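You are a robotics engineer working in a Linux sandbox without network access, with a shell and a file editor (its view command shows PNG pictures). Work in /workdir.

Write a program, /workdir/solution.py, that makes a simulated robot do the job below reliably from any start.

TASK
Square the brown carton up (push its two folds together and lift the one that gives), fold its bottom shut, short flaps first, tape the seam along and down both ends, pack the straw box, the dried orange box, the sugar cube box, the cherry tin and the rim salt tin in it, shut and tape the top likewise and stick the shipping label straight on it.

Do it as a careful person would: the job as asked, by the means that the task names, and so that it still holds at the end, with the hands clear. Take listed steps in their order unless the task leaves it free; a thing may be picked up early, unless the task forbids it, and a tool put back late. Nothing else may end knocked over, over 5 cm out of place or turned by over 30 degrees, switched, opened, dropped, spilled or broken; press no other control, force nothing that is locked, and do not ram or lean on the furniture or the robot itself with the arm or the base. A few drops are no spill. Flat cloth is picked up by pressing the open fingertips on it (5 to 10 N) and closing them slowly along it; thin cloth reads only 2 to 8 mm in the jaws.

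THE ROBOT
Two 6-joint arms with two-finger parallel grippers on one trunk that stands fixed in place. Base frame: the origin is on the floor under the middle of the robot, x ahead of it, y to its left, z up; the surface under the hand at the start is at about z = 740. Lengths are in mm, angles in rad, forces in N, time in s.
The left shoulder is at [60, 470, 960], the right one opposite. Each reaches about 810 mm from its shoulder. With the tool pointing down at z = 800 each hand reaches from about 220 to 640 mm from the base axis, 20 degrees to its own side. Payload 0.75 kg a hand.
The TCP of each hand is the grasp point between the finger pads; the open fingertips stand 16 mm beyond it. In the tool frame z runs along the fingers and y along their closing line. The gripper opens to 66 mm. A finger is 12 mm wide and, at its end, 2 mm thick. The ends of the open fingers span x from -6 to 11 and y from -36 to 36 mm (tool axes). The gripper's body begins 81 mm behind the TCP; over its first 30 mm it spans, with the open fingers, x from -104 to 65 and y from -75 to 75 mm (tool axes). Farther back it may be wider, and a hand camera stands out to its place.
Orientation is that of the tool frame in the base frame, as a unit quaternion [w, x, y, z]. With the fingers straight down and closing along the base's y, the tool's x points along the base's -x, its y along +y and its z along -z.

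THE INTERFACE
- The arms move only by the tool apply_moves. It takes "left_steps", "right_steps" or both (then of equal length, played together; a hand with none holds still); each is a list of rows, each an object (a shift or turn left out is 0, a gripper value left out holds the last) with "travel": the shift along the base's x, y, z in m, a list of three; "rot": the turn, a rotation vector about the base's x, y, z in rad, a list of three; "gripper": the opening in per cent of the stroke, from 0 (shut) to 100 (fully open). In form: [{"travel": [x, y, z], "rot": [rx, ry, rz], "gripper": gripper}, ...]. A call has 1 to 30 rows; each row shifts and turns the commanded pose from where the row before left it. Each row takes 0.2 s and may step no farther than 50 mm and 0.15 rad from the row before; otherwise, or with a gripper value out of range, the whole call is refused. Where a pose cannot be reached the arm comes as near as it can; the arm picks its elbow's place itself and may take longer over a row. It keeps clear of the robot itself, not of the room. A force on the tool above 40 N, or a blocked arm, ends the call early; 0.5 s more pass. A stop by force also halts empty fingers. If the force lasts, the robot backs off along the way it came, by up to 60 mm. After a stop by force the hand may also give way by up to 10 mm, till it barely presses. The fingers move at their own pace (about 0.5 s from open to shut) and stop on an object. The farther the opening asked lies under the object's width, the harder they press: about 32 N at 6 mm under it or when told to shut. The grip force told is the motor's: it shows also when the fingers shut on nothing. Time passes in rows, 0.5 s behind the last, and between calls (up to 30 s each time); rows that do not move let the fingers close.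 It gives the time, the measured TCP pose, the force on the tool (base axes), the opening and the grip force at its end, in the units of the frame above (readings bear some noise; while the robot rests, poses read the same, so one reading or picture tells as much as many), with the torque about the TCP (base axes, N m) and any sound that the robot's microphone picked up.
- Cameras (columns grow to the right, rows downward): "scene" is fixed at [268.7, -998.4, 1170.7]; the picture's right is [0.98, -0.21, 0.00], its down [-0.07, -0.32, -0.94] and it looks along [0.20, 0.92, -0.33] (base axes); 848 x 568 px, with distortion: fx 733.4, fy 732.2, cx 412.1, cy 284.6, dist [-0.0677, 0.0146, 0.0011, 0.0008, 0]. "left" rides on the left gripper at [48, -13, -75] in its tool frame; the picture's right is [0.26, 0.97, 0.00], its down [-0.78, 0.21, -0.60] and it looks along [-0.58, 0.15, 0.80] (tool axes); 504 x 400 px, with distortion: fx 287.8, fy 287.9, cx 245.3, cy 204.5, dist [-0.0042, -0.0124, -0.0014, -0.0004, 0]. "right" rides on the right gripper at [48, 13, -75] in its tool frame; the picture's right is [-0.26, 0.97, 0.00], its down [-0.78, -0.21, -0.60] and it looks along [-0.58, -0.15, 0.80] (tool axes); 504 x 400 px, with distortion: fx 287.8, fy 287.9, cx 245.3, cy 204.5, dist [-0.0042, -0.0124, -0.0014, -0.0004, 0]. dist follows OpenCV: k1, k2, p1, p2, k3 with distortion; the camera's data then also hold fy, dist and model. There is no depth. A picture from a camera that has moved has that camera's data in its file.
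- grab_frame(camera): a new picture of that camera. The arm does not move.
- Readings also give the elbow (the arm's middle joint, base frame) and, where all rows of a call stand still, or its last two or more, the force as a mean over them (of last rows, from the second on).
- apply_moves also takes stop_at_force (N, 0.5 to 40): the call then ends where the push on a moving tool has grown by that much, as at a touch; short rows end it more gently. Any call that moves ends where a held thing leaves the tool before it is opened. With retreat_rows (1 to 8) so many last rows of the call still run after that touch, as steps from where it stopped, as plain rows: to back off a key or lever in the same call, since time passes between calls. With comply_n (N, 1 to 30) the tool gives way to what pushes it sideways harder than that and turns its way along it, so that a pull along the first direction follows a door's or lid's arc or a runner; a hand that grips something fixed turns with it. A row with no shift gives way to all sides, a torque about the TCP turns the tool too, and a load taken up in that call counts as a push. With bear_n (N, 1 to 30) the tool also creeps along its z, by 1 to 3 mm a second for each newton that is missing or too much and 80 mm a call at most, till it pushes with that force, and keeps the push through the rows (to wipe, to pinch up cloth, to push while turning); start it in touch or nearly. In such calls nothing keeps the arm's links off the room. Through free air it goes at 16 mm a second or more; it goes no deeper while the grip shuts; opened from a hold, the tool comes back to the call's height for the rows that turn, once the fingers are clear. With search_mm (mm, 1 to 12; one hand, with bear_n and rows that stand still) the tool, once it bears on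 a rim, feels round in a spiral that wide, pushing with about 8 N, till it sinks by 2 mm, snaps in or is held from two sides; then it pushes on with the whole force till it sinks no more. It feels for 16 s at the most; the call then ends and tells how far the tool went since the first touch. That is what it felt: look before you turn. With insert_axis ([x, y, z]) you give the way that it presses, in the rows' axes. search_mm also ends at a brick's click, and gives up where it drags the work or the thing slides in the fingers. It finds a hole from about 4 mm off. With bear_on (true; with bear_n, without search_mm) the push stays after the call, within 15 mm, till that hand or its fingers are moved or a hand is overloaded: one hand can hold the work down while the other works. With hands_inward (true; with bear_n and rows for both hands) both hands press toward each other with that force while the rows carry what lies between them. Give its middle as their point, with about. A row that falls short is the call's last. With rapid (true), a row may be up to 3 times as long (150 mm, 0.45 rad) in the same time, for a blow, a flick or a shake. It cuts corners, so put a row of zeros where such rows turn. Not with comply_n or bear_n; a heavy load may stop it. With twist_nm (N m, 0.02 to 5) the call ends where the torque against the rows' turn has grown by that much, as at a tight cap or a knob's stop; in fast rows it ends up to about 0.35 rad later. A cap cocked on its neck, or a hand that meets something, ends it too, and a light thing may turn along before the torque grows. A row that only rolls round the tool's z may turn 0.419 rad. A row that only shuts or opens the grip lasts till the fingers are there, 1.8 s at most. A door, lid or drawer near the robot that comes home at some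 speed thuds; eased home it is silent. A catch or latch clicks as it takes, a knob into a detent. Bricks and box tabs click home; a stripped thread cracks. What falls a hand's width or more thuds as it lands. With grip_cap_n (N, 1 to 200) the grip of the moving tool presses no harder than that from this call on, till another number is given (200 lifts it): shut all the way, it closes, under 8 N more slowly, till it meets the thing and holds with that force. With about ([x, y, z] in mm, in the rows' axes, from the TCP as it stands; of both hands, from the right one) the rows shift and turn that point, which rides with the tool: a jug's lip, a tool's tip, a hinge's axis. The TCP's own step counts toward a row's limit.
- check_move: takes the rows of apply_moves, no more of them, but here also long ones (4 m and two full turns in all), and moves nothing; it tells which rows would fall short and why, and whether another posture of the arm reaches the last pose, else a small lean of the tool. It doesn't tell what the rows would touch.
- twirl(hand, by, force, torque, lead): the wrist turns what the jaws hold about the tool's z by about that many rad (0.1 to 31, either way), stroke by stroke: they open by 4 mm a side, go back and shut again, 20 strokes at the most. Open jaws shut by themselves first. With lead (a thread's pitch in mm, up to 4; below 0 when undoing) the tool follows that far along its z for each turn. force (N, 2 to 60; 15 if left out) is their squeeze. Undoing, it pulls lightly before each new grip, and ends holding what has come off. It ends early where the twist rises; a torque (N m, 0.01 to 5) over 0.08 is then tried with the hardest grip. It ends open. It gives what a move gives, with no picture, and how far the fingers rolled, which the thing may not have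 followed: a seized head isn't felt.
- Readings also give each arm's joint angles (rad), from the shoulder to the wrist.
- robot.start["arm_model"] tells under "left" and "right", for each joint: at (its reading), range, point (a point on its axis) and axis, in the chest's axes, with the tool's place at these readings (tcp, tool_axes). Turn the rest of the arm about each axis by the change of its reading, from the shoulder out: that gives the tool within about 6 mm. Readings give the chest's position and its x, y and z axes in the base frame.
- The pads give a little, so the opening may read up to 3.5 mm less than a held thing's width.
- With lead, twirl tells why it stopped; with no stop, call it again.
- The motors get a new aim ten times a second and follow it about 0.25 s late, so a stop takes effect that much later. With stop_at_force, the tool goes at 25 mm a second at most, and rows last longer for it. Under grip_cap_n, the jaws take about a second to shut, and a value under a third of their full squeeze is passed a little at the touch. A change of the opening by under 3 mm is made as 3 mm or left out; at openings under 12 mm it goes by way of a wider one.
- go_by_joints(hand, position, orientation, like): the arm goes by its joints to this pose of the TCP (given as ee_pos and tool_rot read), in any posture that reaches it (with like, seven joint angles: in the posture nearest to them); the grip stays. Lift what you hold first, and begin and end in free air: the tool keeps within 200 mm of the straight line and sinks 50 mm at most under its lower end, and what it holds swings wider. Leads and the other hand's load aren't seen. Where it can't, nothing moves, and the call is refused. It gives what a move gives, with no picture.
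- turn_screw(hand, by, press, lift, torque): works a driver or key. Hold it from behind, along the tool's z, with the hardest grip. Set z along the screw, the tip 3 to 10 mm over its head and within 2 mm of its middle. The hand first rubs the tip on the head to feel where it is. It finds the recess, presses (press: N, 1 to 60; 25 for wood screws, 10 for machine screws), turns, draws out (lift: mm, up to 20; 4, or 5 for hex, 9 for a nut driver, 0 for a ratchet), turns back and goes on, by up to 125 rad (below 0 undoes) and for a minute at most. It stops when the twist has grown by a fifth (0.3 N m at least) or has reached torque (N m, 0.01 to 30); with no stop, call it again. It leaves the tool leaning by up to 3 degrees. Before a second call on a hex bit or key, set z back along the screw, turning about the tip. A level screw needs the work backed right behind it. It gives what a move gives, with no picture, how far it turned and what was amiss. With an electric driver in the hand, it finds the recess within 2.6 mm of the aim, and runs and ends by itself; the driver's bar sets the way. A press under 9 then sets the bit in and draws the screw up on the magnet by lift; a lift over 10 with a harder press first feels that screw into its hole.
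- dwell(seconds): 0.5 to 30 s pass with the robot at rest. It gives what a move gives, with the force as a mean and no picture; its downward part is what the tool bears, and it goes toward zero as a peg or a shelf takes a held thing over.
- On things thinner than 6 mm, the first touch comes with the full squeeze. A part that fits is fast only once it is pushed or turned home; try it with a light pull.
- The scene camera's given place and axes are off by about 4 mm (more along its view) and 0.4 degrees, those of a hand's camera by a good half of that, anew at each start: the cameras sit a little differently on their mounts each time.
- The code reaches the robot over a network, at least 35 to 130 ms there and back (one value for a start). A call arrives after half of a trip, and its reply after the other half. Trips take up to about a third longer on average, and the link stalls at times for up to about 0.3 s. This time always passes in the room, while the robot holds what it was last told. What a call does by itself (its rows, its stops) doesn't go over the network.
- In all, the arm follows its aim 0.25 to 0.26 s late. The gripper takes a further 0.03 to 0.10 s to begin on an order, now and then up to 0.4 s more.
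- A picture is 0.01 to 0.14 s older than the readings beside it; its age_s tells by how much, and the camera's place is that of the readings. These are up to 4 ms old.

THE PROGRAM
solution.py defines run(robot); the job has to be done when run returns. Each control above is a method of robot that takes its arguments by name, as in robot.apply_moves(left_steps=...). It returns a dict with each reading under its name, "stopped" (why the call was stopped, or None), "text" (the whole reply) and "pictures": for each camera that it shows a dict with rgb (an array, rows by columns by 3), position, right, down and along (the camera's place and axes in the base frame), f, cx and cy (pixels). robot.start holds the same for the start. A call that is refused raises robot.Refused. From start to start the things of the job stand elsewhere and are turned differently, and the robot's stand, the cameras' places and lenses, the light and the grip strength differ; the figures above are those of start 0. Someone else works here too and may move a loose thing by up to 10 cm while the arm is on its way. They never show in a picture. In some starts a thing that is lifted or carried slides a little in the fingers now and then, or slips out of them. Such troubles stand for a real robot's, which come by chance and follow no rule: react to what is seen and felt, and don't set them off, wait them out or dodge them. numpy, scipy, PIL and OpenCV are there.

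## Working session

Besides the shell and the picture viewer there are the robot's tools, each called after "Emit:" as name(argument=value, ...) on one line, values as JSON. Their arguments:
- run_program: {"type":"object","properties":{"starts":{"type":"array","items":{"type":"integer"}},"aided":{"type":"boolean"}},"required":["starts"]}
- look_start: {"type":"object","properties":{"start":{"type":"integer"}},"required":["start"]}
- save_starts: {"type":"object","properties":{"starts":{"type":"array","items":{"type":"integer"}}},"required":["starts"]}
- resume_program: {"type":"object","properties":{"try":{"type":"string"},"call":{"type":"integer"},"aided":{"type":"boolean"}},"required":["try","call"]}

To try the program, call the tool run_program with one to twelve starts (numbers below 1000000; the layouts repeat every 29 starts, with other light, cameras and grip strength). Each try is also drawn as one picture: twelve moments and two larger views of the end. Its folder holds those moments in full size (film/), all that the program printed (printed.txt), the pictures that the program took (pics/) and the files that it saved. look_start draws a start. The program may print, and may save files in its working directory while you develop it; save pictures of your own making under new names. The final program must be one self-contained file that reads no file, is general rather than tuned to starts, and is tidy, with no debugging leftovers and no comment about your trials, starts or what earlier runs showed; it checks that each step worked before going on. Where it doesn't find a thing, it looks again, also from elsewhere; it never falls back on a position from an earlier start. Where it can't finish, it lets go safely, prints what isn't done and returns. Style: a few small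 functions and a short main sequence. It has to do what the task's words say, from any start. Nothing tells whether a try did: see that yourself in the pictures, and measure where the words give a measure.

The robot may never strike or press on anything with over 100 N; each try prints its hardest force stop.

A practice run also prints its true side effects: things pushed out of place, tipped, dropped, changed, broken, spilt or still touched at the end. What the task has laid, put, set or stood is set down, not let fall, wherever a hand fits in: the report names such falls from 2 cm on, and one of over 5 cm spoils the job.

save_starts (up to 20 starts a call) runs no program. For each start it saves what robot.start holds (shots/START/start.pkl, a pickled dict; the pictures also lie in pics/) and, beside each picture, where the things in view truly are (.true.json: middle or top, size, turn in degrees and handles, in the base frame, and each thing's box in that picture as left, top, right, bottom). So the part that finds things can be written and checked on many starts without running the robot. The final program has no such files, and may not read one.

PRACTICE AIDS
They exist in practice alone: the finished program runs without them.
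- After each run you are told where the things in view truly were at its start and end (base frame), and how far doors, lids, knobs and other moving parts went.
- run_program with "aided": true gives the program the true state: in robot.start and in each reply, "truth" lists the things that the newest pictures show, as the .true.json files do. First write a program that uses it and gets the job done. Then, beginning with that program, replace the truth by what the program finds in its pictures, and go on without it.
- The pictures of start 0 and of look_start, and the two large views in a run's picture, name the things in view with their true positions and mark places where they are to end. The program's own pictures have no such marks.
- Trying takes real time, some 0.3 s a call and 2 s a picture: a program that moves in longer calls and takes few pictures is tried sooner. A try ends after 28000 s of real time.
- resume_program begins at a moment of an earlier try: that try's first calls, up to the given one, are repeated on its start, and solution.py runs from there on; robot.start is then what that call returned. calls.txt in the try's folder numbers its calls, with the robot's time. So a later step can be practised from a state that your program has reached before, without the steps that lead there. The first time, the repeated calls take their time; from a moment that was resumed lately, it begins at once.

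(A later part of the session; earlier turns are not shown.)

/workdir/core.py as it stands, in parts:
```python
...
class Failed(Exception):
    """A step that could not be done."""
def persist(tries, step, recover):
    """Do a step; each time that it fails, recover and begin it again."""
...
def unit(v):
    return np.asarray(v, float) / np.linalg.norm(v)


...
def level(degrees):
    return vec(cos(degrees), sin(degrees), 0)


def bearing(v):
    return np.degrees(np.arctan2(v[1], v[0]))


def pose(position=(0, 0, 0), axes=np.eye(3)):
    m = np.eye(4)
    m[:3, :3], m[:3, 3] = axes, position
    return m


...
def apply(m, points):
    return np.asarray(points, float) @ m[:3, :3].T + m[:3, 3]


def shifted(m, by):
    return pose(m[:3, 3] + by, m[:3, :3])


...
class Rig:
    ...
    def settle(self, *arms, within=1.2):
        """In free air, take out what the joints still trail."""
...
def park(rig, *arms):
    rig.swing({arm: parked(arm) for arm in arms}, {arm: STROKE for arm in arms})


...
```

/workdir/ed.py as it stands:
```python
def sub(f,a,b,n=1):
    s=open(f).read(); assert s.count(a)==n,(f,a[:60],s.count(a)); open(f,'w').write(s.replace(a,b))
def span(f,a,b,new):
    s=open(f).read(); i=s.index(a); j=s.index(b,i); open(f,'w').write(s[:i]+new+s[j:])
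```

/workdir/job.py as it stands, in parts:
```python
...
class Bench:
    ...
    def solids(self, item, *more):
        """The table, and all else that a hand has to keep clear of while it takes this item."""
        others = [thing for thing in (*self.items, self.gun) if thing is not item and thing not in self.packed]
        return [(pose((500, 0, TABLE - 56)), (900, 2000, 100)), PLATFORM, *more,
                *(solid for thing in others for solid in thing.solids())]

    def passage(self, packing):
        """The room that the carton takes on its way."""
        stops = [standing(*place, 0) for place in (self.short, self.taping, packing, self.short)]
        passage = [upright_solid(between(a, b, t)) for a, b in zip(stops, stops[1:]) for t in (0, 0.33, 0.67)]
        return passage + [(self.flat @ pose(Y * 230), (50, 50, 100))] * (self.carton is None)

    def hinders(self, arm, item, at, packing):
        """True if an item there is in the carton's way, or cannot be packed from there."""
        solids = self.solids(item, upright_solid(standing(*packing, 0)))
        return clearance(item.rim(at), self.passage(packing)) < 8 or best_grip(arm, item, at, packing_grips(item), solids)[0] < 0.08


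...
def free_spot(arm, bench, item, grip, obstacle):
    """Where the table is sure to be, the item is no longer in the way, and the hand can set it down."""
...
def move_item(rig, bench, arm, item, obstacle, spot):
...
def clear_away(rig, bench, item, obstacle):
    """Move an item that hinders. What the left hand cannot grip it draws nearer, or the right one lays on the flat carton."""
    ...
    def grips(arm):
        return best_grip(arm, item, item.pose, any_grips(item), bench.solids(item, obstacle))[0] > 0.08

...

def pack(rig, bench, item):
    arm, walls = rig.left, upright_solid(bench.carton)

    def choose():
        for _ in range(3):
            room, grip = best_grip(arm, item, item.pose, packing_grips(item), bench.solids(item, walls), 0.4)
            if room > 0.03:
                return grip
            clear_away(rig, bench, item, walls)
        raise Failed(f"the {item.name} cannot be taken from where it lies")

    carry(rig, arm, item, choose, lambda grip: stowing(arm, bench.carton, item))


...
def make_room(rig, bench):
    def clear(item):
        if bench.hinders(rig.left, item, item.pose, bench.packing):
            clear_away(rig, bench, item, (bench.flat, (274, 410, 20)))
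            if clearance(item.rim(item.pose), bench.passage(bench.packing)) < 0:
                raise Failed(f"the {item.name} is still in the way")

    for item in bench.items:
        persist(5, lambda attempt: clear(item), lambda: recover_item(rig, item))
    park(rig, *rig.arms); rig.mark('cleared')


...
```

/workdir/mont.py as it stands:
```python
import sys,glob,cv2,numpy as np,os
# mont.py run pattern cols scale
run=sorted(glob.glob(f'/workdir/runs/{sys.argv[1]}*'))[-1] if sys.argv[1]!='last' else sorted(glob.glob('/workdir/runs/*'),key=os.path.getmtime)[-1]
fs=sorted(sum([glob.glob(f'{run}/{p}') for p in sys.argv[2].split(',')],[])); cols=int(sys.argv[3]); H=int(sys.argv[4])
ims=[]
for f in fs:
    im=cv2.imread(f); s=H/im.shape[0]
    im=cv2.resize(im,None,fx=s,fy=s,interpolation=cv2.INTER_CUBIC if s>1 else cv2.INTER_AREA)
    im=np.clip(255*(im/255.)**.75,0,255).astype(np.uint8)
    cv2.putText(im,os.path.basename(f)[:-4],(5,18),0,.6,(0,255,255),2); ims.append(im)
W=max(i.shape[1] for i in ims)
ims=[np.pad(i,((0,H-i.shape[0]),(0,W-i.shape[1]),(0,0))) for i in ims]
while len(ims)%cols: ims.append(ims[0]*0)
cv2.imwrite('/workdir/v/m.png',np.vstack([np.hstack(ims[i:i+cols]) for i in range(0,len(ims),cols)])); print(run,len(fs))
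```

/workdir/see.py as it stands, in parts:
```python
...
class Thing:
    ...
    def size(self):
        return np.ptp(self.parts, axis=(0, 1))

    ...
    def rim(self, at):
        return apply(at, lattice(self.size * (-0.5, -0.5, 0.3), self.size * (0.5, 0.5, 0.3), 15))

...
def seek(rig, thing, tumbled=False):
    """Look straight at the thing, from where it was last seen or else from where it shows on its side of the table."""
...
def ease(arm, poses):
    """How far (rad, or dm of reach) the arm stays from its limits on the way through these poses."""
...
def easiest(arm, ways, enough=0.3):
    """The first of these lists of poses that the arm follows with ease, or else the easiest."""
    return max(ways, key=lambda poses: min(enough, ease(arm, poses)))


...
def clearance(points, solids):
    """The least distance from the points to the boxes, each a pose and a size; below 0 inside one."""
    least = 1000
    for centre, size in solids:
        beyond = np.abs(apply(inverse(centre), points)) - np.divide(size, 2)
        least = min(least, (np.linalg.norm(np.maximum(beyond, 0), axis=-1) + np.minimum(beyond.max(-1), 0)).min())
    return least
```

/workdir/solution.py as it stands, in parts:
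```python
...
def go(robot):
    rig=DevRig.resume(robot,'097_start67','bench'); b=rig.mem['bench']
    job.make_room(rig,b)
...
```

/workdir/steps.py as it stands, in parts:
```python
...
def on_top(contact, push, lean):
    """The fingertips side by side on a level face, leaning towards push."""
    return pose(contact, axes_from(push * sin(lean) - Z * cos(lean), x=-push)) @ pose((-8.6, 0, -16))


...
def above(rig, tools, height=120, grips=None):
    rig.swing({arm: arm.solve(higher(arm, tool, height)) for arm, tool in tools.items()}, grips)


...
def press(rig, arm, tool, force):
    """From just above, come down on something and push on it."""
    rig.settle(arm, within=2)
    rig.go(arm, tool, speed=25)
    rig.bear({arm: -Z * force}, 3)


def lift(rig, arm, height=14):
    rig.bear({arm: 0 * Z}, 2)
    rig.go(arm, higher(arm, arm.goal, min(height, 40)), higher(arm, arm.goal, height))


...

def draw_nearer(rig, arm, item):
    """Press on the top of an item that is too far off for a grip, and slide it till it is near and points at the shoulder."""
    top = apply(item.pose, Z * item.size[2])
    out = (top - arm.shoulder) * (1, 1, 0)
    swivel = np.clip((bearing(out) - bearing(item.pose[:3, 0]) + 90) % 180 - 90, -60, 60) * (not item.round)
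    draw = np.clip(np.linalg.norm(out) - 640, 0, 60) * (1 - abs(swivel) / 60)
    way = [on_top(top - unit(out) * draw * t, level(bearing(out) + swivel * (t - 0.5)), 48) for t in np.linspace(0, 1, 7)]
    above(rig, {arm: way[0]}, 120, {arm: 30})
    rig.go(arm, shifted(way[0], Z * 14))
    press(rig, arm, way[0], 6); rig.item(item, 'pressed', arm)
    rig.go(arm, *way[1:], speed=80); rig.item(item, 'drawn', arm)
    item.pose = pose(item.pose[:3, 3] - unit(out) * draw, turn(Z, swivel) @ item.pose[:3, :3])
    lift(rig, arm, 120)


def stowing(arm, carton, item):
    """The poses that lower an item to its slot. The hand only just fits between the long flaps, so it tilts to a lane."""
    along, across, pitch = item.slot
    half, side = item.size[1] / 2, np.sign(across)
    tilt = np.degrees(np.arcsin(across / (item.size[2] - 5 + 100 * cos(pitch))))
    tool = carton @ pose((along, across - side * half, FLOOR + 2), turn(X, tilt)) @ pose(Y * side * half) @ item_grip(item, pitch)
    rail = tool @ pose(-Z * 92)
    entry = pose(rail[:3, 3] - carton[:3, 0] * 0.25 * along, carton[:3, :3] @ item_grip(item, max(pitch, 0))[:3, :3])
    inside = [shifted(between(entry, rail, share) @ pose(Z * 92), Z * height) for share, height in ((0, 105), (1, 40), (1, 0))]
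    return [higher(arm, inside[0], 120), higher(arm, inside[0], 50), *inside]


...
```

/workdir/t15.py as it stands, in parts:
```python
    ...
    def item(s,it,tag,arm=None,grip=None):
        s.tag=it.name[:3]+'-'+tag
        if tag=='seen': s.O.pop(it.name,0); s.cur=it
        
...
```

Emit:
resume_program(try="097_start67", call=65, aided=true)

```text
start 67: the program ran to its end; ended at 246 s after 79 calls; force stops 0; side effects: none; picture: runs/098_start67/film.png
truly, at the start (base frame, mm): brown carton middle [525.0, 185.0, 742.0], turned -90.0 degrees; straw box middle [383.0, 546.0, 753.0], turned -90.0 degrees; brown carton inside top [480.0, 185.0, 828.0], turned -90.0 degrees; dried orange box middle [704.0, 212.0, 757.0], turned -93.0 degrees; sugar cube box middle [499.0, 435.0, 755.0], turned 97.0 degrees; cherry tin middle [638.0, 438.0, 760.0], turned 84.0 degrees; rim salt tin middle [607.0, 576.0, 754.0], turned 11.0 degrees; shipping label middle [615.0, -355.0, 815.0], turned -90.0 degrees; brown carton back bottom flap middle [431.0, 15.0, 752.0], turned to 0.0 degrees (shut 90.0, open 0.0); brown carton right bottom flap middle [435.0, -20.0, 745.0], turned to -0.0 degrees (shut 90.0, open 0.0); brown carton left bottom flap middle [435.0, 220.0, 749.0], turned to 0.0 degrees (shut 90.0, open 0.0); brown carton back wall middle [525.0, 15.0, 752.0], turned to 178.0 degrees (shut 90.0, open 0.0); brown carton front bottom flap middle [431.0, 185.0, 742.0], turned to 0.0 degrees (shut 90.0, open 0.0); brown carton left wall middle [525.0, 220.0, 749.0], turned to 2.0 degrees (shut 90.0, open 0.0); brown carton back top flap middle [619.0, 15.0, 752.0], turned to 0.0 degrees (shut 90.0, open 0.0); brown carton left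 top flap middle [615.0, 220.0, 749.0], turned to 0.0 degrees (shut 90.0, open 0.0)
truly, at the end (base frame, mm): brown carton middle [525.0, 185.0, 742.0], turned -90.0 degrees; straw box middle [383.0, 546.0, 753.0], turned -90.0 degrees; brown carton inside top [480.0, 185.0, 828.0], turned -90.0 degrees; dried orange box middle [719.0, 187.0, 757.0], turned -100.0 degrees; sugar cube box middle [499.0, 435.0, 755.0], turned 97.0 degrees; cherry tin middle [638.0, 438.0, 760.0], turned 84.0 degrees; rim salt tin middle [607.0, 576.0, 754.0], turned 11.0 degrees; shipping label middle [615.0, -355.0, 815.0], turned -90.0 degrees; brown carton left top flap middle [615.0, 220.0, 749.0], turned to 0.0 degrees (shut 90.0, open 0.0); brown carton front top flap middle [619.0, 185.0, 742.0], turned to 0.0 degrees (shut 90.0, open 0.0); leaflet middle [919.0, 100.0, 873.0], turned -90.0 degrees; brown carton left wall middle [525.0, 220.0, 749.0], turned to 2.0 degrees (shut 90.0, open 0.0); brown carton back top flap middle [619.0, 15.0, 752.0], turned to 0.0 degrees (shut 90.0, open 0.0); brown carton right top flap middle [615.0, -20.0, 745.0], turned to -0.0 degrees (shut 90.0, open 0.0); brown carton back wall middle [525.0, 15.0, 752.0], turned to 178.0 degrees (shut 90.0, open 0.0); brown carton left bottom flap middle [435.0, 220.0, 749.0], turned to 0.0 degrees (shut 90.0, open 0.0)
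truly, parts that move: brown carton back bottom flap turns from 90 (shut) to 0 (open) degrees: 0 at the start, 0 to 0 on the way, 0 at the end; brown carton right bottom flap turns from 90 (shut) to 0 (open) degrees: -0 at the start, -0 to -0 on the way, -0 at the end; brown carton left bottom flap turns from 90 (shut) to 0 (open) degrees: 0 at the start, 0 to 0 on the way, 0 at the end; brown carton back wall turns from 90 (shut) to 0 (open) degrees: 178 at the start, 178 to 178 on the way, 178 at the end; brown carton front bottom flap turns from 90 (shut) to 0 (open) degrees: 0 at the start, 0 to 0 on the way, 0 at the end; brown carton left wall turns from 90 (shut) to 0 (open) degrees: 2 at the start, 2 to 2 on the way, 2 at the end; brown carton back top flap turns from 90 (shut) to 0 (open) degrees: 0 at the start, 0 to 0 on the way, 0 at the end; brown carton left top flap turns from 90 (shut) to 0 (open) degrees: 0 at the start, 0 to 0 on the way, 0 at the end
#70 dried  pressed true [704.0, 212.0, 757.0] -93.0 tilt 0  w 30.0 e [ 3.1 -1.4  3.6] F [-12.   3.  12.]
#71 dried  drawn true [704.0, 212.0, 757.0] -93.0 tilt 0  w 30.0 e [ 1.8 -2.2  3.6] F [-9.  6. 14.]
#75 dried  seen true [704.0, 212.0, 757.0] -93.0 tilt 0  est [700.2 207.4  85.5] score 0.83 m 0.45
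Trying again, as the dried orange box is out of reach.
#84 dried  seen true [704.0, 212.0, 757.0] -93.0 tilt 0  est [703.  208.3  84.6] score 0.82 m 0.58
[85. 52. 34.]
#90 dried  pressed true [704.0, 212.0, 757.0] -93.0 tilt 0  w 30.0 e [3.3 0.7 4.1] F [-6.  1. 12.]
#91 dried  drawn true [704.0, 212.0, 757.0] -92.0 tilt 0  w 30.0 e [0.7 0.1 3.2] F [-10.   7.  12.]
#95 dried  seen true [704.0, 212.0, 757.0] -92.0 tilt 0  est [703.1 208.5  85. ] score 0.83 m 0.47
Trying again, as the dried orange box is out of reach.
#104 dried  seen true [704.0, 212.0, 757.0] -92.0 tilt 0  est [698.  207.9  87.9] score 0.65 m 0.72
[85. 34. 52.]
#107 dried  seen true [704.0, 212.0, 757.0] -92.0 tilt 0  est [696.9 212.6 -92.6] score 0.80 m 0.48
#116 dried  gripped true [708.0, 202.0, 757.0] -95.0 tilt 0  w 0.0 e [-1.4 -3.7  2.8] F [11. -1. -4.] held [695.2 208.9 759.8]
Trying again, as the fingers missed the dried orange box.
#125 dried  seen true [708.0, 202.0, 757.0] -95.0 tilt 0  est [701.2 200.3 -95.5] score 0.64 m 0.70
[85. 34. 52.]
#128 dried  seen true [708.0, 202.0, 757.0] -95.0 tilt 0  est [701.7 203.2  84.6] score 0.77 m 0.48
#134 dried  gripped true [719.0, 187.0, 757.0] -100.0 tilt 0  w 0.0 e [ 1.8 -1.7  2.6] F [-4.  2.  4.] held [703.9 201.3 759.8]
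Trying again, as the fingers missed the dried orange box.
#143 dried  seen true [719.0, 187.0, 757.0] -100.0 tilt 0  est [717.4 183.9  77. ] score 0.85 m 0.53
[85. 52. 34.]
FAILED the left arm cannot reach [713. 189. 826.]
```

```bash
cd /workdir && head -60 runs/097_start67/log.txt | cut -c1-200; diff job_097.py job.py | head -120
```

```text
survey agreement 0.75
#53 straw  seen true [383.0, 546.0, 753.0] -90.0 tilt 0  est [378.4 545.  -91.3] score 0.71 m 0.69
#55 dried  seen true [704.0, 212.0, 757.0] -93.0 tilt 0  est [705.7 204.5  86.1] score 0.82 m 0.43
#57 sugar  seen true [499.0, 435.0, 755.0] 97.0 tilt 0  est [493.9 434.3 -84.5] score 0.65 m 0.54
#59 cherry seen true [638.0, 438.0, 760.0] 84.0 tilt 0  est [639.8 435.1  -0.3] score 0.89 m 0.83
#61 rim sa seen true [607.0, 576.0, 754.0] 11.0 tilt 0  est [606.5 575.1   1.2] score 0.81 m 1.00
#63 tape g seen true [564.0, -213.0, 769.0] 5.0 tilt 0  est [ 559.5 -213.3    4.3] score 0.90 m 0.99
#65 shippi seen true [615.0, -355.0, 815.0] -90.0 tilt 0  est [ 611.2 -355.8   -0.5] score 0.91 m 0.38
taping (np.float64(426.05389994188283), 0, 63) 0.09394146480542873
== mark bench at call 65
Trying again, as the dried orange box is out of reach.
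#74 dried  seen true [704.0, 212.0, 757.0] -93.0 tilt 0  est [702.4 208.3  84.6] score 0.82 m 0.50
[85. 52. 34.]
#77 dried  seen true [704.0, 212.0, 757.0] -93.0 tilt 0  est [697.9 212.5  87.2] score 0.77 m 0.49
#85 dried  gripped true [708.0, 201.0, 757.0] -90.0 tilt 0  w 55.5 e [ 2.5 -1.1 10. ] F [ 6.  3. 17.] held [700.5 211.3 767.1]
#87 dried  lifted true [719.0, 169.0, 757.0] -97.0 tilt 0  w 0.0 e [ -4.5 -12.2  -7. ] F [-4.  1. -5.] held [688.5 201.2 975. ]
#92 dried  over true [719.0, 169.0, 757.0] -97.0 tilt 0  w 0.0 e [0.1 0.2 0.3] F [-2. -2. -5.]
#93 dried  down true [719.0, 169.0, 757.0] -97.0 tilt 0  w 0.0 e [ 0.8  0.1 -0.2] F [-5. -0.  4.]
#95 dried  left true [719.0, 169.0, 757.0] -97.0 tilt 0  w 14.1 e [-0.8  0.6 -1. ] F [ 2.  0. -5.]
== mark cleared at call 106
#109 located [521.3  98.3 746.7] -0.5 sq 2.1 [] m 0.75 | #109  front [525.0, 185.0, 742.0] -90.0 0 in [480.0, 185.0, 828.0] -90.0 lw=2.0
#121 down -4.5 front [525.0, 185.0, 742.0] -90.0 0 in [481.0, 185.0, 829.0] -90.0 lw=2.0
#124 25 front [531.0, 188.0, 742.0] -90.0 0 in [487.0, 188.0, 829.0] -90.0 lw=24.5
#125 35 front [530.0, 188.0, 742.0] -90.0 0 in [486.0, 188.0, 829.0] -90.0 lw=36.9
#125  l p[499 325 758] e[5.7 2.1 0.9] er[ 0.3 -0.9  0.1] F[ 8 11 -8] w0.0 q[0.2 0.7 1.7 0.6 0.8 1.3]
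#125  r p[517 -59 875] e[ 7.8 -1.9 16.8] er[ 0.6 -2.5  0.4] F[12 -4  4] w65.9 q[ 0.7  0.7  1.2  0.3  0.7 -1.8]
apart 3.9392908227247694
#127 85 front [526.0, 19.0, 744.0] -90.0 1 in [482.0, 18.0, 831.0] -90.0 lw=86.4
#127  r p[ 507 -103  944] e[ 3.3 -2.2 12.5] er[ 0.7 -1.1 -0.1] F[5 2 4] w65.5 q[ 0.6  0.5  1.4  0.3  0.8 -2.1]
#129 back front [526.0, 18.0, 746.0] -89.0 4 in [477.0, 17.0, 830.0] -89.0 lB=-1 lw=38.2 rB=2 rT=2
#134 located [519.6 -40.7 794.9] 2.0 sq 37.2 [] m 0.85 | #134  front [520.0, 27.0, 742.0] -88.0 0 in [476.0, 25.0, 828.0] -88.0 lB=-1 lw=37.3 rB=1 rw=37.3
#140 85 front [525.0, -42.0, 743.0] -87.0 1 in [481.0, -44.0, 830.0] -87.0 lB=-1 lw=87.6 rB=1 rw=87.6
#140  r p[ 539 -158  924] e[ 1.5 -2.3  0.2] er[ 0.1 -0.2 -0.3] F[-12  -8  -1] w65.9 q[ 0.5  0.5  1.4  0.4  0.9 -2.3]
#143 105 front [527.0, -42.0, 742.0] -87.0 0 in [483.0, -44.0, 829.0] -87.0 lB=-1 lw=108.0 rB=1 rw=108.0
#145 135 front [528.0, -38.0, 742.0] -88.0 0 in [483.0, -40.0, 828.0] -88.0 lB=-1 lw=135.0 rB=1 rw=135.0
#145  r p[532 -44 869] e[1.3 0.8 6.2] er[ 0.3 -0.5 -0. ] F[-11 -14   3] w65.9 q[ 0.8  0.8  1.  -0.4  0.9 -1.4]
#152 located [523.1 -34.1 828.5] 1.3 sq 93.0 [] m 0.93 | #152  front [526.0, -38.0, 742.0] -88.0 0 in [482.0, -39.0, 828.0] -88.0 lB=-1 lw=93.2 rB=1 rw=93.2
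== mark square at call 152
#160 located [521.9  32.1 828.5] 0.9 sq 93.1 [] m 0.76 | #160  front [525.0, 29.0, 742.0] -89.0 0 in [481.0, 28.0, 828.0] -89.0 lB=-1 lw=93.3 rB=1 rw=93.3
#161 above =
#165 near front [525.0, 29.0, 742.0] -89.0 0 in [481.0, 28.0, 828.0] -89.0 lB=-1 lw=93.3 rB=1 rT=1 rw=93.3
#167 grip front [528.0, 36.0, 742.0] -89.0 0 in [483.0, 35.0, 829.0] -89.0 lB=-1 lw=89.3 rB=1 rT=1 rw=89.3
#168 lifted front [525.0, 34.0, 829.0] -89.0 1 in [481.0, 34.0, 916.0] -89.0 lB=-1 lw=89.4 rB=1 rT=1 rw=89.4
#168  l p[511 172 971] e[ 1.   1.  -3.1] er[ 0.1 -0.   0.1] F[-1 14 -7] w0.0 q[ 0.2  0.6  1.5  1.5  1.2 -2.1]
#168  r p[ 518 -109  966] e[ 0.3 -0.2 -2.1] er[-0.4  0.5  0.1] F[ -2 -16  -6] w65.9 q[0.4 0.6 1.6 1.7 1.  0.2]
#169 turned front [433.0, 8.0, 858.0] -90.0 45 in [463.0, 8.0, 951.0] -90.0 lB=-1 lw=93.4 rB=1 rT=1 rw=93.4
#170 turned front [377.0, -13.0, 920.0] -91.0 90 in [464.0, -14.0, 965.0] -91.0 lB=-1 lw=94.6 rB=1 rT=1 rw=94.6
#171 down front [378.0, -15.0, 878.0] -90.0 90 in [465.0, -14.0, 923.0] -90.0 lB=-1 lw=94.0 rB=1 rw=94.0
#171  l p[507 133 888] e[1.4 1.4 0.3] er[-0.1  0.3  0.1] F[-10  16   5] w0.0 q[ 0.3  0.8  1.5  1.6  1.2 -2.3]
#171  r p[ 517 -149  883] e[ 0.5 -0.3  1.8] er[ 0.3 -0.2  0.1] F[-11 -17   5] w65.9 q[0.3 0.9 1.3 1.5 1.4 1.8]
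#173 free front [379.0, -15.0, 876.0] -89.0 90 in [466.0, -14.0, 921.0] -89.0 lB=-1 lw=93.1 rB=1 rw=93.1
#176 located [462.6 -10.2 877. ] 0.5 sq 0 [] m 0.87 | #176  =
== mark stood at call 176
taping (np.float64(426.05389994188283), 0, 63) 0.09394146480542873
#179 located [462.7 -10.4 877. ] 0.4 sq 87.3 [0 0 0 0] m 0.87 | #179  =
#180 above =
#184 near =
#185 fold front [377.0, -17.0, 876.0] -89.0 90 in [464.0, -16.0, 921.0] -89.0 lB=124 lw=91.9 rB=122 rw=91.9
#187 off front [377.0, -17.0, 876.0] -89.0 90 in [464.0, -15.0, 921.0] -89.0 lB=74 lw=91.8 rB=74 rw=91.8
== mark short at call 187
2d1
< from contextlib import suppress
26c25,26
<         self.short = max(((x, y, 3) for y in (-30, -10, 10)), key=lambda place: min(20, self.off_gun(place)))
---
>         self.short = max(((x, y, 3) for y in (-30, -10, 10)), key=lambda place: min(
>             20, self.off_gun(place), self.hand_room(at_ends, stood(standing(*place, ON_FLAPS)))))
31c31
<             return (-min(15, clearance(hand_at(at_sides(landing, 25)[1], STROKE), self.gun.solids())),
---
>             return (-min(15, self.hand_room(at_sides, landing), 100 * ease(rig.right, [at_sides(landing)[1]])),
34,35c34,35
<         self.packing = min(((x + more, 470 - np.sqrt(565 ** 2 - (x + more - 60) ** 2), heading)
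<                             for more in (0, -20, 20, 40) for heading in (85, 75, 100)), key=bother)
---
>         self.packing = min(((x + more, 470 - np.sqrt(reach ** 2 - (x + more - 60) ** 2), heading)
>                             for reach in (565, 540) for more in (0, -20, 20, 40) for heading in (85, 75, 100)), key=bother)
39a40,43
>     def hand_room(self, hands, carton):
>         """How far the right hand stays from the gun while it takes hold of the carton or lets it go."""
>         return clearance(np.vstack([hand_at(hands(carton, gap)[1], STROKE) for gap in (0, 25)]), self.gun.solids())
> 
41c45
<         """The hand has to get to the gun beside the carton, and with it to both ends of the seam."""
---
>         """The hand has to get to the gun beside the carton, with it to both ends of the seam, and then to the empty carton."""
46,47c50,51
<             strokes = [[taping(carton, gun_grip(pitch), *stage) for stage in ((-END, -12, 14), (0, -12, 28), (END + 20, -35, 38))]
<                        for pitch in (41, 49)]
---
>             strokes = [[taping(carton, gun_grip(pitch), *stage) for stage in ((-END, 9, 15), (0, -12, 32), (END + 12, -12, 55))]
>                        for pitch in (41, 51)]
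49c53,54
<                        *(ease(arm, stroke) for stroke in strokes))
---
>                        *(ease(arm, stroke) for stroke in strokes),
>                        1 if self.packed else self.hand_room(at_sides, end_over_end(carton, carton)[0]) / 120)
51c56
<         self.taping = max(product(self.short[0] - vec(0, 20, 35), range(-70, 11, 10), (60, 63, 66, 69)), key=merit); print('taping', self.taping, merit(self.taping))
---
>         self.taping = max(product(self.short[0] - vec(0, 20, 35), range(-70, 21, 10), (60, 63, 66, 69)), key=merit); print('taping', self.taping, merit(self.taping))
59,60c64,65
<     def hinders(self, arm, item, at, packing):
<         """True if an item there is in the carton's way, or cannot be packed from there."""
---
>     def passage(self, packing):
>         """The room that the carton takes on its way."""
63,65c68,73
<         passage += [(self.flat @ pose(Y * 230), (50, 50, 100))] * (self.carton is None)
<         return (clearance(item.rim(at), passage) < 8
<                 or best_grip(arm, item, at, packing_grips(item), self.solids(item, upright_solid(stops[2])))[0] < 0.08)
---
>         return passage + [(self.flat @ pose(Y * 230), (50, 50, 100))] * (self.carton is None)
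> 
>     def hinders(self, arm, item, at, packing):
>         """True if an item there is in the carton's way, or cannot be packed from there."""
>         solids = self.solids(item, upright_solid(standing(*packing, 0)))
>         return clearance(item.rim(at), self.passage(packing)) < 8 or best_grip(arm, item, at, packing_grips(item), solids)[0] < 0.08
73c81
<     """Grips from the plainest to the farthest reaching. A box that is taken askew turns square in the fingers."""
---
>     """Grips from the plainest to the farthest reaching: in the middle or at an end, then askew, then tilted."""
75,76c83,85
<     extras = [(0, 0)] + [(along, yaw) for yaw in (0, askew, -askew) for along in (end, -end)] * (not item.round)
<     return [pose(X * along, turn(Z, yaw + more)) @ item_grip(item, pitch, tilt) for tilt in (0, 18, -18) for along, more in extras
---
>     kinds = [(0, 0, 0)] + list(product((0, askew, -askew), (end, -end), [0])) * (not item.round)
>     kinds += product([0], {0, end, -end} if not item.round else [0], (18, -18))
>     return [pose(X * along, turn(Z, yaw + more)) @ item_grip(item, pitch, tilt) for more, along, tilt in kinds
145a155,156
>     if not holds(rig, arm, item):
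>         raise Failed(f"the {item.name} slipped from the fingers")
206c217
<     """Move an item that hinders. What the left hand cannot reach, the right one passes it by way of the flat carton."""
---
>     """Move an item that hinders. What the left hand cannot grip it draws nearer, or the right one lays on the flat carton."""
208,212c219,233
<     if best_grip(left, item, item.pose, any_grips(item), bench.solids(item, obstacle))[0] < 0.08:
<         middle = [on_table(bench.flat[0, 3], 0, heading, 11) for heading in range(0, 360, 30)]
<         move_item(rig, bench, right, item, obstacle, lambda grip: max(middle, key=lambda at: min(
<             ease(right, lifting(right, at @ grip)), best_grip(left, item, at, any_grips(item), [])[0])))
<         park(rig, right)
---
> 
>     def grips(arm):
>         return best_grip(arm, item, item.pose, any_grips(item), bench.solids(item, obstacle))[0] > 0.08
> 
>     def on_carton(grip):
>         return max((on_table(bench.flat[0, 3], 0, heading, 11) for heading in range(0, 360, 30)), key=lambda at: min(
>             ease(right, lifting(right, at @ grip)), best_grip(left, item, at, any_grips(item), [])[0]))
> 
>     if not grips(left):
>         if bench.carton is None and grips(right):
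>             move_item(rig, bench, right, item, obstacle, on_carton)
>             park(rig, right)
>         else:
>             draw_nearer(rig, left, item)
>             seek(rig, item); rig.item(item, 'seen')
239a261,262
>             if clearance(item.rim(item.pose), bench.passage(bench.packing)) < 0:
>                 raise Failed(f"the {item.name} is still in the way")
242c265
<         persist(4, lambda attempt: clear(item), lambda: recover_item(rig, item))
---
>         persist(5, lambda attempt: clear(item), lambda: recover_item(rig, item))
272c295
<     retry(rig, square, 6); rig.mark('square')
---
>     retry(rig, square, 8); rig.mark('square')
```

View /workdir/runs/098_start67/film.png

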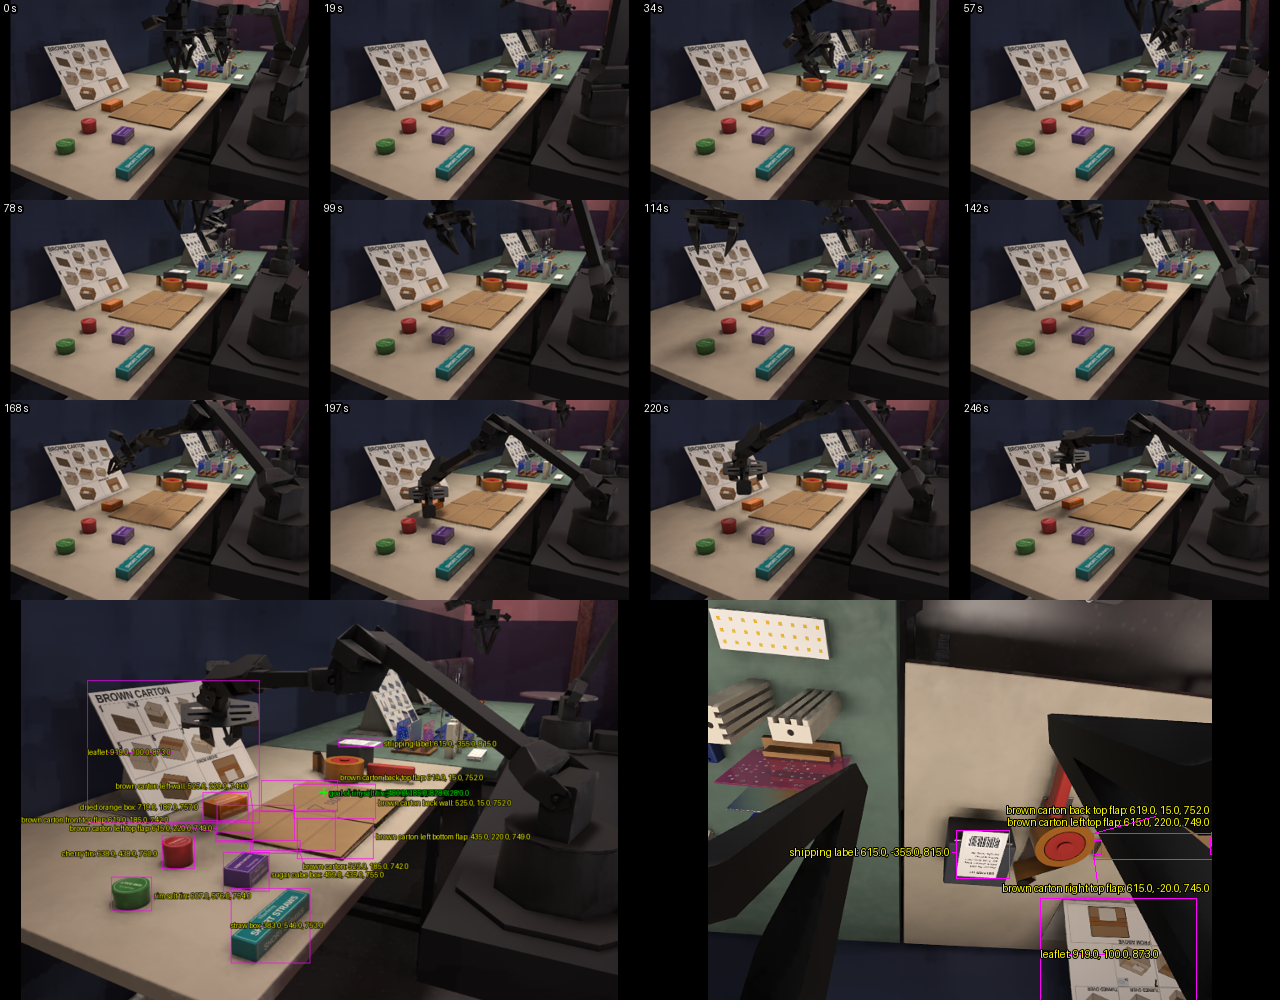

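```bash
cd /workdir && python3 - <<'E'
from ed import *
span('steps.py','def draw_nearer(','def stowing(','''def draw_nearer(rig, arm, item, solids):
    """Press on the top of an item that is too far off for a grip, and slide it as near to the shoulder as there is room for."""
    top = apply(item.pose, Z * item.size[2])
    out = (top - arm.shoulder) * (1, 1, 0)

    def merit(by):
        room = clearance(np.vstack([item.rim(shifted(item.pose, by * share)) for share in (0.3, 0.6, 1)]), solids)
        return min(room, 8), -abs(np.linalg.norm(out + by) - 600)

    by = max((level(bearing(-out) + off) * far for off in range(-75, 76, 15) for far in (40, 80, 120, 160)), key=merit); print('draw', by, merit(by))
    tool = on_top(top, unit(out), 48)
    above(rig, {arm: tool}, 120, {arm: 30})
    rig.go(arm, shifted(tool, Z * 14))
    press(rig, arm, tool, 6); rig.item(item, 'pressed', arm)
    rig.go(arm, shifted(tool, by), speed=60); rig.item(item, 'drawn', arm)
    item.pose = shifted(item.pose, by)
    lift(rig, arm, 120)


''')
span('job.py','    if not grips(left):','def pack(','''    if grips(left):
        move_item(rig, bench, left, item, obstacle, lambda grip: free_spot(left, bench, item, grip, obstacle))
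    elif bench.carton is None and grips(right):
        move_item(rig, bench, right, item, obstacle, on_carton)
        park(rig, right)
    else:
        draw_nearer(rig, left, item, bench.solids(item, obstacle)[1:])
        seek(rig, item); rig.item(item, 'seen')


''')
span('job.py','    def clear(item):','    for item in bench.items:\n        persist(5','''    def clear(item):
        for _ in range(4):
            if not bench.hinders(rig.left, item, item.pose, bench.packing):
                return
            clear_away(rig, bench, item, (bench.flat, (274, 410, 30)))
        if clearance(item.rim(item.pose), bench.passage(bench.packing)) < 0:
            raise Failed(f"the {item.name} is still in the way")

''')
E
cat ed.py; grep -n "def clear_away" -A26 job.py; grep -n "def make_room" -A16 job.py
```

```text
def sub(f,a,b,n=1):
    s=open(f).read(); assert s.count(a)==n,(f,a[:60],s.count(a)); open(f,'w').write(s.replace(a,b))
def span(f,a,b,new):
    s=open(f).read(); i=s.index(a); j=s.index(b,i); open(f,'w').write(s[:i]+new+s[j:])
216:def clear_away(rig, bench, item, obstacle):
217-    """Move an item that hinders. What the left hand cannot grip it draws nearer, or the right one lays on the flat carton."""
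218-    left, right = rig.arms
219-
220-    def grips(arm):
221-        return best_grip(arm, item, item.pose, any_grips(item), bench.solids(item, obstacle))[0] > 0.08
222-
223-    def on_carton(grip):
224-        return max((on_table(bench.flat[0, 3], 0, heading, 11) for heading in range(0, 360, 30)), key=lambda at: min(
225-            ease(right, lifting(right, at @ grip)), best_grip(left, item, at, any_grips(item), [])[0]))
226-
227-    if grips(left):
228-        move_item(rig, bench, left, item, obstacle, lambda grip: free_spot(left, bench, item, grip, obstacle))
229-    elif bench.carton is None and grips(right):
230-        move_item(rig, bench, right, item, obstacle, on_carton)
231-        park(rig, right)
232-    else:
233-        draw_nearer(rig, left, item, bench.solids(item, obstacle)[1:])
234-        seek(rig, item); rig.item(item, 'seen')
235-
236-
237-def pack(rig, bench, item):
238-    arm, walls = rig.left, upright_solid(bench.carton)
239-
240-    def choose():
241-        for _ in range(3):
242-            room, grip = best_grip(arm, item, item.pose, packing_grips(item), bench.solids(item, walls), 0.4)
257:def make_room(rig, bench):
258-    def clear(item):
259-        for _ in range(4):
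260-            if not bench.hinders(rig.left, item, item.pose, bench.packing):
261-                return
262-            clear_away(rig, bench, item, (bench.flat, (274, 410, 30)))
263-        if clearance(item.rim(item.pose), bench.passage(bench.packing)) < 0:
264-            raise Failed(f"the {item.name} is still in the way")
265-
266-    for item in bench.items:
267-        persist(5, lambda attempt: clear(item), lambda: recover_item(rig, item))
268-    park(rig, *rig.arms); rig.mark('cleared')
269-
270-
271-def erect(rig, bench):
272-    def find(*squares):
273-        bench.carton, square, _ = locate(rig, bench.carton, squares=squares); rig.where(bench.carton, square)
```

Emit:
resume_program(try="097_start67", call=65, aided=true)

```text
start 67: the program ran to its end; ended at 200 s after 48 calls; force stops 0; side effects: none; picture: runs/099_start67/film.png
truly, at the start (base frame, mm): brown carton middle [525.0, 185.0, 742.0], turned -90.0 degrees; straw box middle [383.0, 546.0, 753.0], turned -90.0 degrees; brown carton inside top [480.0, 185.0, 828.0], turned -90.0 degrees; dried orange box middle [704.0, 212.0, 757.0], turned -93.0 degrees; sugar cube box middle [499.0, 435.0, 755.0], turned 97.0 degrees; cherry tin middle [638.0, 438.0, 760.0], turned 84.0 degrees; rim salt tin middle [607.0, 576.0, 754.0], turned 11.0 degrees; shipping label middle [615.0, -355.0, 815.0], turned -90.0 degrees; brown carton back bottom flap middle [431.0, 15.0, 752.0], turned to 0.0 degrees (shut 90.0, open 0.0); brown carton right bottom flap middle [435.0, -20.0, 745.0], turned to -0.0 degrees (shut 90.0, open 0.0); brown carton left bottom flap middle [435.0, 220.0, 749.0], turned to 0.0 degrees (shut 90.0, open 0.0); brown carton back wall middle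 [525.0, 15.0, 752.0], turned to 178.0 degrees (shut 90.0, open 0.0); brown carton front bottom flap middle [431.0, 185.0, 742.0], turned to 0.0 degrees (shut 90.0, open 0.0); brown carton left wall middle [525.0, 220.0, 749.0], turned to 2.0 degrees (shut 90.0, open 0.0); brown carton back top flap middle [619.0, 15.0, 752.0], turned to 0.0 degrees (shut 90.0, open 0.0); brown carton left top flap middle [615.0, 220.0, 749.0], turned to 0.0 degrees (shut 90.0, open 0.0)
truly, at the end (base frame, mm): brown carton middle [525.0, 185.0, 742.0], turned -90.0 degrees; straw box middle [383.0, 546.0, 753.0], turned -90.0 degrees; brown carton inside top [480.0, 185.0, 828.0], turned -90.0 degrees; dried orange box middle [704.0, 212.0, 757.0], turned -93.0 degrees; sugar cube box middle [499.0, 435.0, 755.0], turned 97.0 degrees; cherry tin middle [638.0, 438.0, 760.0], turned 84.0 degrees; rim salt tin middle [607.0, 576.0, 754.0], turned 11.0 degrees; shipping label middle [615.0, -355.0, 815.0], turned -90.0 degrees; grooved post middle [393.0, -615.0, 797.0], turned 0.0 degrees; grooved post middle [395.0, -703.0, 797.0], turned -90.0 degrees; pink star pane middle [480.0, -660.0, 799.0], turned -90.0 degrees; light bar middle [312.0, -665.0, 748.0], turned -90.0 degrees; mirror pane middle [525.0, -660.0, 799.0], turned -90.0 degrees; brown carton left bottom flap middle [435.0, 220.0, 749.0], turned to 0.0 degrees (shut 90.0, open 0.0)
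truly, parts that move: brown carton back bottom flap turns from 90 (shut) to 0 (open) degrees: 0 at the start, 0 to 0 on the way, 0 at the end; brown carton right bottom flap turns from 90 (shut) to 0 (open) degrees: -0 at the start, -0 to -0 on the way, -0 at the end; brown carton left bottom flap turns from 90 (shut) to 0 (open) degrees: 0 at the start, 0 to 0 on the way, 0 at the end; brown carton back wall turns from 90 (shut) to 0 (open) degrees: 178 at the start, 178 to 178 on the way, 178 at the end; brown carton front bottom flap turns from 90 (shut) to 0 (open) degrees: 0 at the start, 0 to 0 on the way, 0 at the end; brown carton left wall turns from 90 (shut) to 0 (open) degrees: 2 at the start, 2 to 2 on the way, 2 at the end; brown carton back top flap turns from 90 (shut) to 0 (open) degrees: 0 at the start, 0 to 0 on the way, 0 at the end; brown carton left top flap turns from 90 (shut) to 0 (open) degrees: 0 at the start, 0 to 0 on the way, 0 at the end
draw [ 20.48 158.68   0.  ] (8, np.float64(-74.6790493807465))
#70 dried  pressed true [704.0, 212.0, 757.0] -93.0 tilt 0  w 30.0 e [ 2.3 -2.3  3.5] F [-5.  1. 12.]
#71 dried  drawn true [704.0, 212.0, 757.0] -93.0 tilt 0  w 30.0 e [-5.2  0.8 -9.6] F [-7. -0. -0.]
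#77 dried  seen true [704.0, 212.0, 757.0] -93.0 tilt 0  est [699.8 208.3 -93.9] score 0.80 m 0.52
draw [ 20.19 158.72   0.  ] (8, np.float64(-67.9605529338927))
#81 dried  pressed true [704.0, 212.0, 757.0] -93.0 tilt 0  w 30.0 e [ 3.5 -2.9  4.9] F [-7.  2. 12.]
#82 dried  drawn true [704.0, 212.0, 757.0] -93.0 tilt 0  w 30.0 e [-3.6  0.8 -9.2] F [-7. -1.  1.]
#88 dried  seen true [704.0, 212.0, 757.0] -93.0 tilt 0  est [699.1 210.  -92.6] score 0.83 m 0.51
draw [ 19.88 158.76   0.  ] (8, np.float64(-66.7185025514591))
#92 dried  pressed true [704.0, 212.0, 757.0] -93.0 tilt 0  w 30.0 e [ 3.2 -2.2  3.3] F [-8.  4. 11.]
#93 dried  drawn true [704.0, 212.0, 757.0] -93.0 tilt 0  w 30.0 e [ -4.8   0.6 -10.7] F [ 1. -1. -0.]
#99 dried  seen true [704.0, 212.0, 757.0] -93.0 tilt 0  est [699.9 208.4  86.1] score 0.84 m 0.56
draw [ 20.16 158.73   0.  ] (8, np.float64(-68.01233898746773))
#105 dried  pressed true [704.0, 212.0, 757.0] -93.0 tilt 0  w 30.0 e [ 1.8 -2.6  3.7] F [-5.  2. 12.]
#106 dried  drawn true [704.0, 212.0, 757.0] -93.0 tilt 0  w 30.0 e [ -6.4   1.3 -14.3] F [-4. -1.  0.]
#112 dried  seen true [704.0, 212.0, 757.0] -93.0 tilt 0  est [699.4 208.7  87.6] score 0.83 m 0.61
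== mark cleared at call 113
```

```bash
cd /workdir && python3 - <<'E'
from ed import *
span('steps.py','def draw_nearer(','def stowing(','''def push_round(rig, arm, item):
    """Push a box that lies crosswise and too far off for a grip by its outermost corner, so that it swings round and nearer."""
    out = item.pose[:3, 3] - arm.shoulder
    along, across = (item.pose[:3, i] * np.sign(item.pose[:3, i] @ out) for i in (0, 1))
    corner = item.pose[:3, 3] + along * item.size[0] / 2 + across * (item.size[1] / 2 + 8) + Z * (item.size[2] - 13)
    way = easiest(arm, [[on_top(corner - along * by, level(bearing(out) + off * np.cross(out, across)[2] / abs(np.cross(out, across)[2])), 48) for by in (-30, 0, 35, 70, 100)]
                        for off in (20, 10, 0)], 0.08); print('ease', ease(arm, way))
    above(rig, {arm: way[0]}, 120, {arm: 0})
    rig.go(arm, way[0])
    rig.settle(arm); rig.item(item, 'near', arm)
    for tool in way[1:]:
        rig.go(arm, tool, speed=50); rig.item(item, 'pushed', arm)
    lift(rig, arm, 120)


''')
sub('job.py','draw_nearer(rig, left, item, bench.solids(item, obstacle)[1:])','push_round(rig, left, item)')
E
```

```text
(no output)
```

Emit:
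resume_program(try="097_start67", call=65, aided=true)

```text
start 67: the program ran to its end; ended at 203 s after 47 calls; force stops 0; side effects: none; picture: runs/100_start67/film.png
truly, at the start (base frame, mm): brown carton middle [525.0, 185.0, 742.0], turned -90.0 degrees; straw box middle [383.0, 546.0, 753.0], turned -90.0 degrees; brown carton inside top [480.0, 185.0, 828.0], turned -90.0 degrees; dried orange box middle [704.0, 212.0, 757.0], turned -93.0 degrees; sugar cube box middle [499.0, 435.0, 755.0], turned 97.0 degrees; cherry tin middle [638.0, 438.0, 760.0], turned 84.0 degrees; rim salt tin middle [607.0, 576.0, 754.0], turned 11.0 degrees; shipping label middle [615.0, -355.0, 815.0], turned -90.0 degrees; brown carton back bottom flap middle [431.0, 15.0, 752.0], turned to 0.0 degrees (shut 90.0, open 0.0); brown carton right bottom flap middle [435.0, -20.0, 745.0], turned to -0.0 degrees (shut 90.0, open 0.0); brown carton left bottom flap middle [435.0, 220.0, 749.0], turned to 0.0 degrees (shut 90.0, open 0.0); brown carton back wall middle [525.0, 15.0, 752.0], turned to 178.0 degrees (shut 90.0, open 0.0); brown carton front bottom flap middle [431.0, 185.0, 742.0], turned to 0.0 degrees (shut 90.0, open 0.0); brown carton left wall middle [525.0, 220.0, 749.0], turned to 2.0 degrees (shut 90.0, open 0.0); brown carton back top flap middle [619.0, 15.0, 752.0], turned to 0.0 degrees (shut 90.0, open 0.0); brown carton left top flap middle [615.0, 220.0, 749.0], turned to 0.0 degrees (shut 90.0, open 0.0)
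truly, at the end (base frame, mm): brown carton middle [525.0, 185.0, 742.0], turned -90.0 degrees; straw box middle [383.0, 546.0, 753.0], turned -90.0 degrees; brown carton inside top [480.0, 185.0, 828.0], turned -90.0 degrees; dried orange box middle [721.0, 206.0, 757.0], turned -99.0 degrees; sugar cube box middle [499.0, 435.0, 755.0], turned 97.0 degrees; cherry tin middle [638.0, 438.0, 760.0], turned 84.0 degrees; rim salt tin middle [607.0, 576.0, 754.0], turned 11.0 degrees; shipping label middle [615.0, -355.0, 815.0], turned -90.0 degrees; brown carton front top flap middle [619.0, 185.0, 742.0], turned to 0.0 degrees (shut 90.0, open 0.0); brown carton left top flap middle [615.0, 220.0, 749.0], turned to 0.0 degrees (shut 90.0, open 0.0); brown carton back top flap middle [619.0, 15.0, 752.0], turned to 0.0 degrees (shut 90.0, open 0.0); leaflet middle [919.0, 100.0, 873.0], turned -90.0 degrees; brown carton left wall middle [525.0, 220.0, 749.0], turned to 2.0 degrees (shut 90.0, open 0.0); brown carton right top flap middle [615.0, -20.0, 745.0], turned to -0.0 degrees (shut 90.0, open 0.0); brown carton back wall middle [525.0, 15.0, 752.0], turned to 178.0 degrees (shut 90.0, open 0.0); brown carton left bottom flap middle [435.0, 220.0, 749.0], turned to 0.0 degrees (shut 90.0, open 0.0)
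truly, parts that move: brown carton back bottom flap turns from 90 (shut) to 0 (open) degrees: 0 at the start, 0 to 0 on the way, 0 at the end; brown carton right bottom flap turns from 90 (shut) to 0 (open) degrees: -0 at the start, -0 to -0 on the way, -0 at the end; brown carton left bottom flap turns from 90 (shut) to 0 (open) degrees: 0 at the start, 0 to 0 on the way, 0 at the end; brown carton back wall turns from 90 (shut) to 0 (open) degrees: 178 at the start, 178 to 178 on the way, 178 at the end; brown carton front bottom flap turns from 90 (shut) to 0 (open) degrees: 0 at the start, 0 to 0 on the way, 0 at the end; brown carton left wall turns from 90 (shut) to 0 (open) degrees: 2 at the start, 2 to 2 on the way, 2 at the end; brown carton back top flap turns from 90 (shut) to 0 (open) degrees: 0 at the start, 0 to 0 on the way, 0 at the end; brown carton left top flap turns from 90 (shut) to 0 (open) degrees: 0 at the start, 0 to 0 on the way, 0 at the end
ease -1
Trying again, as the left arm cannot reach [711. 141. 858.].
#75 dried  seen true [704.0, 212.0, 757.0] -93.0 tilt 0  est [698.9 207.4 -91.6] score 0.65 m 0.72
[85. 34. 52.]
#78 dried  seen true [704.0, 212.0, 757.0] -93.0 tilt 0  est [697.4 211.7 -92.5] score 0.79 m 0.49
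#82 dried  gripped true [721.0, 206.0, 757.0] -99.0 tilt 0  w 0.0 e [ 2.8 -0.5  1.8] F [-7.  2.  5.] held [700.6 211.3 758.8]
Trying again, as the fingers missed the dried orange box.
#91 dried  seen true [721.0, 206.0, 757.0] -99.0 tilt 0  est [721.5 201.7  79. ] score 0.82 m 0.62
[85. 52. 34.]
ease -1
Trying again, as the left arm cannot reach [713. 138. 858.].
#101 dried  seen true [721.0, 206.0, 757.0] -99.0 tilt 0  est [715.7 203.   80. ] score 0.62 m 0.80
[85. 34. 52.]
ease -1
Trying again, as the left arm cannot reach [710. 135. 856.].
#111 dried  seen true [721.0, 206.0, 757.0] -99.0 tilt 0  est [719.6 203.8  78.7] score 0.84 m 0.58
[85. 52. 34.]
ease -1
FAILED the left arm cannot reach [712. 139. 858.]
```

```bash
cd /workdir && ls runs/100_start67/p_*png | head -30; python3 mont.py 100_start67 'p_07[458]*png' 3 400
```

```text
runs/100_start67/p_075_left.png
runs/100_start67/p_078_left.png
runs/100_start67/p_091_left.png
runs/100_start67/p_101_left.png
runs/100_start67/p_111_left.png
/workdir/runs/100_start67 2
```

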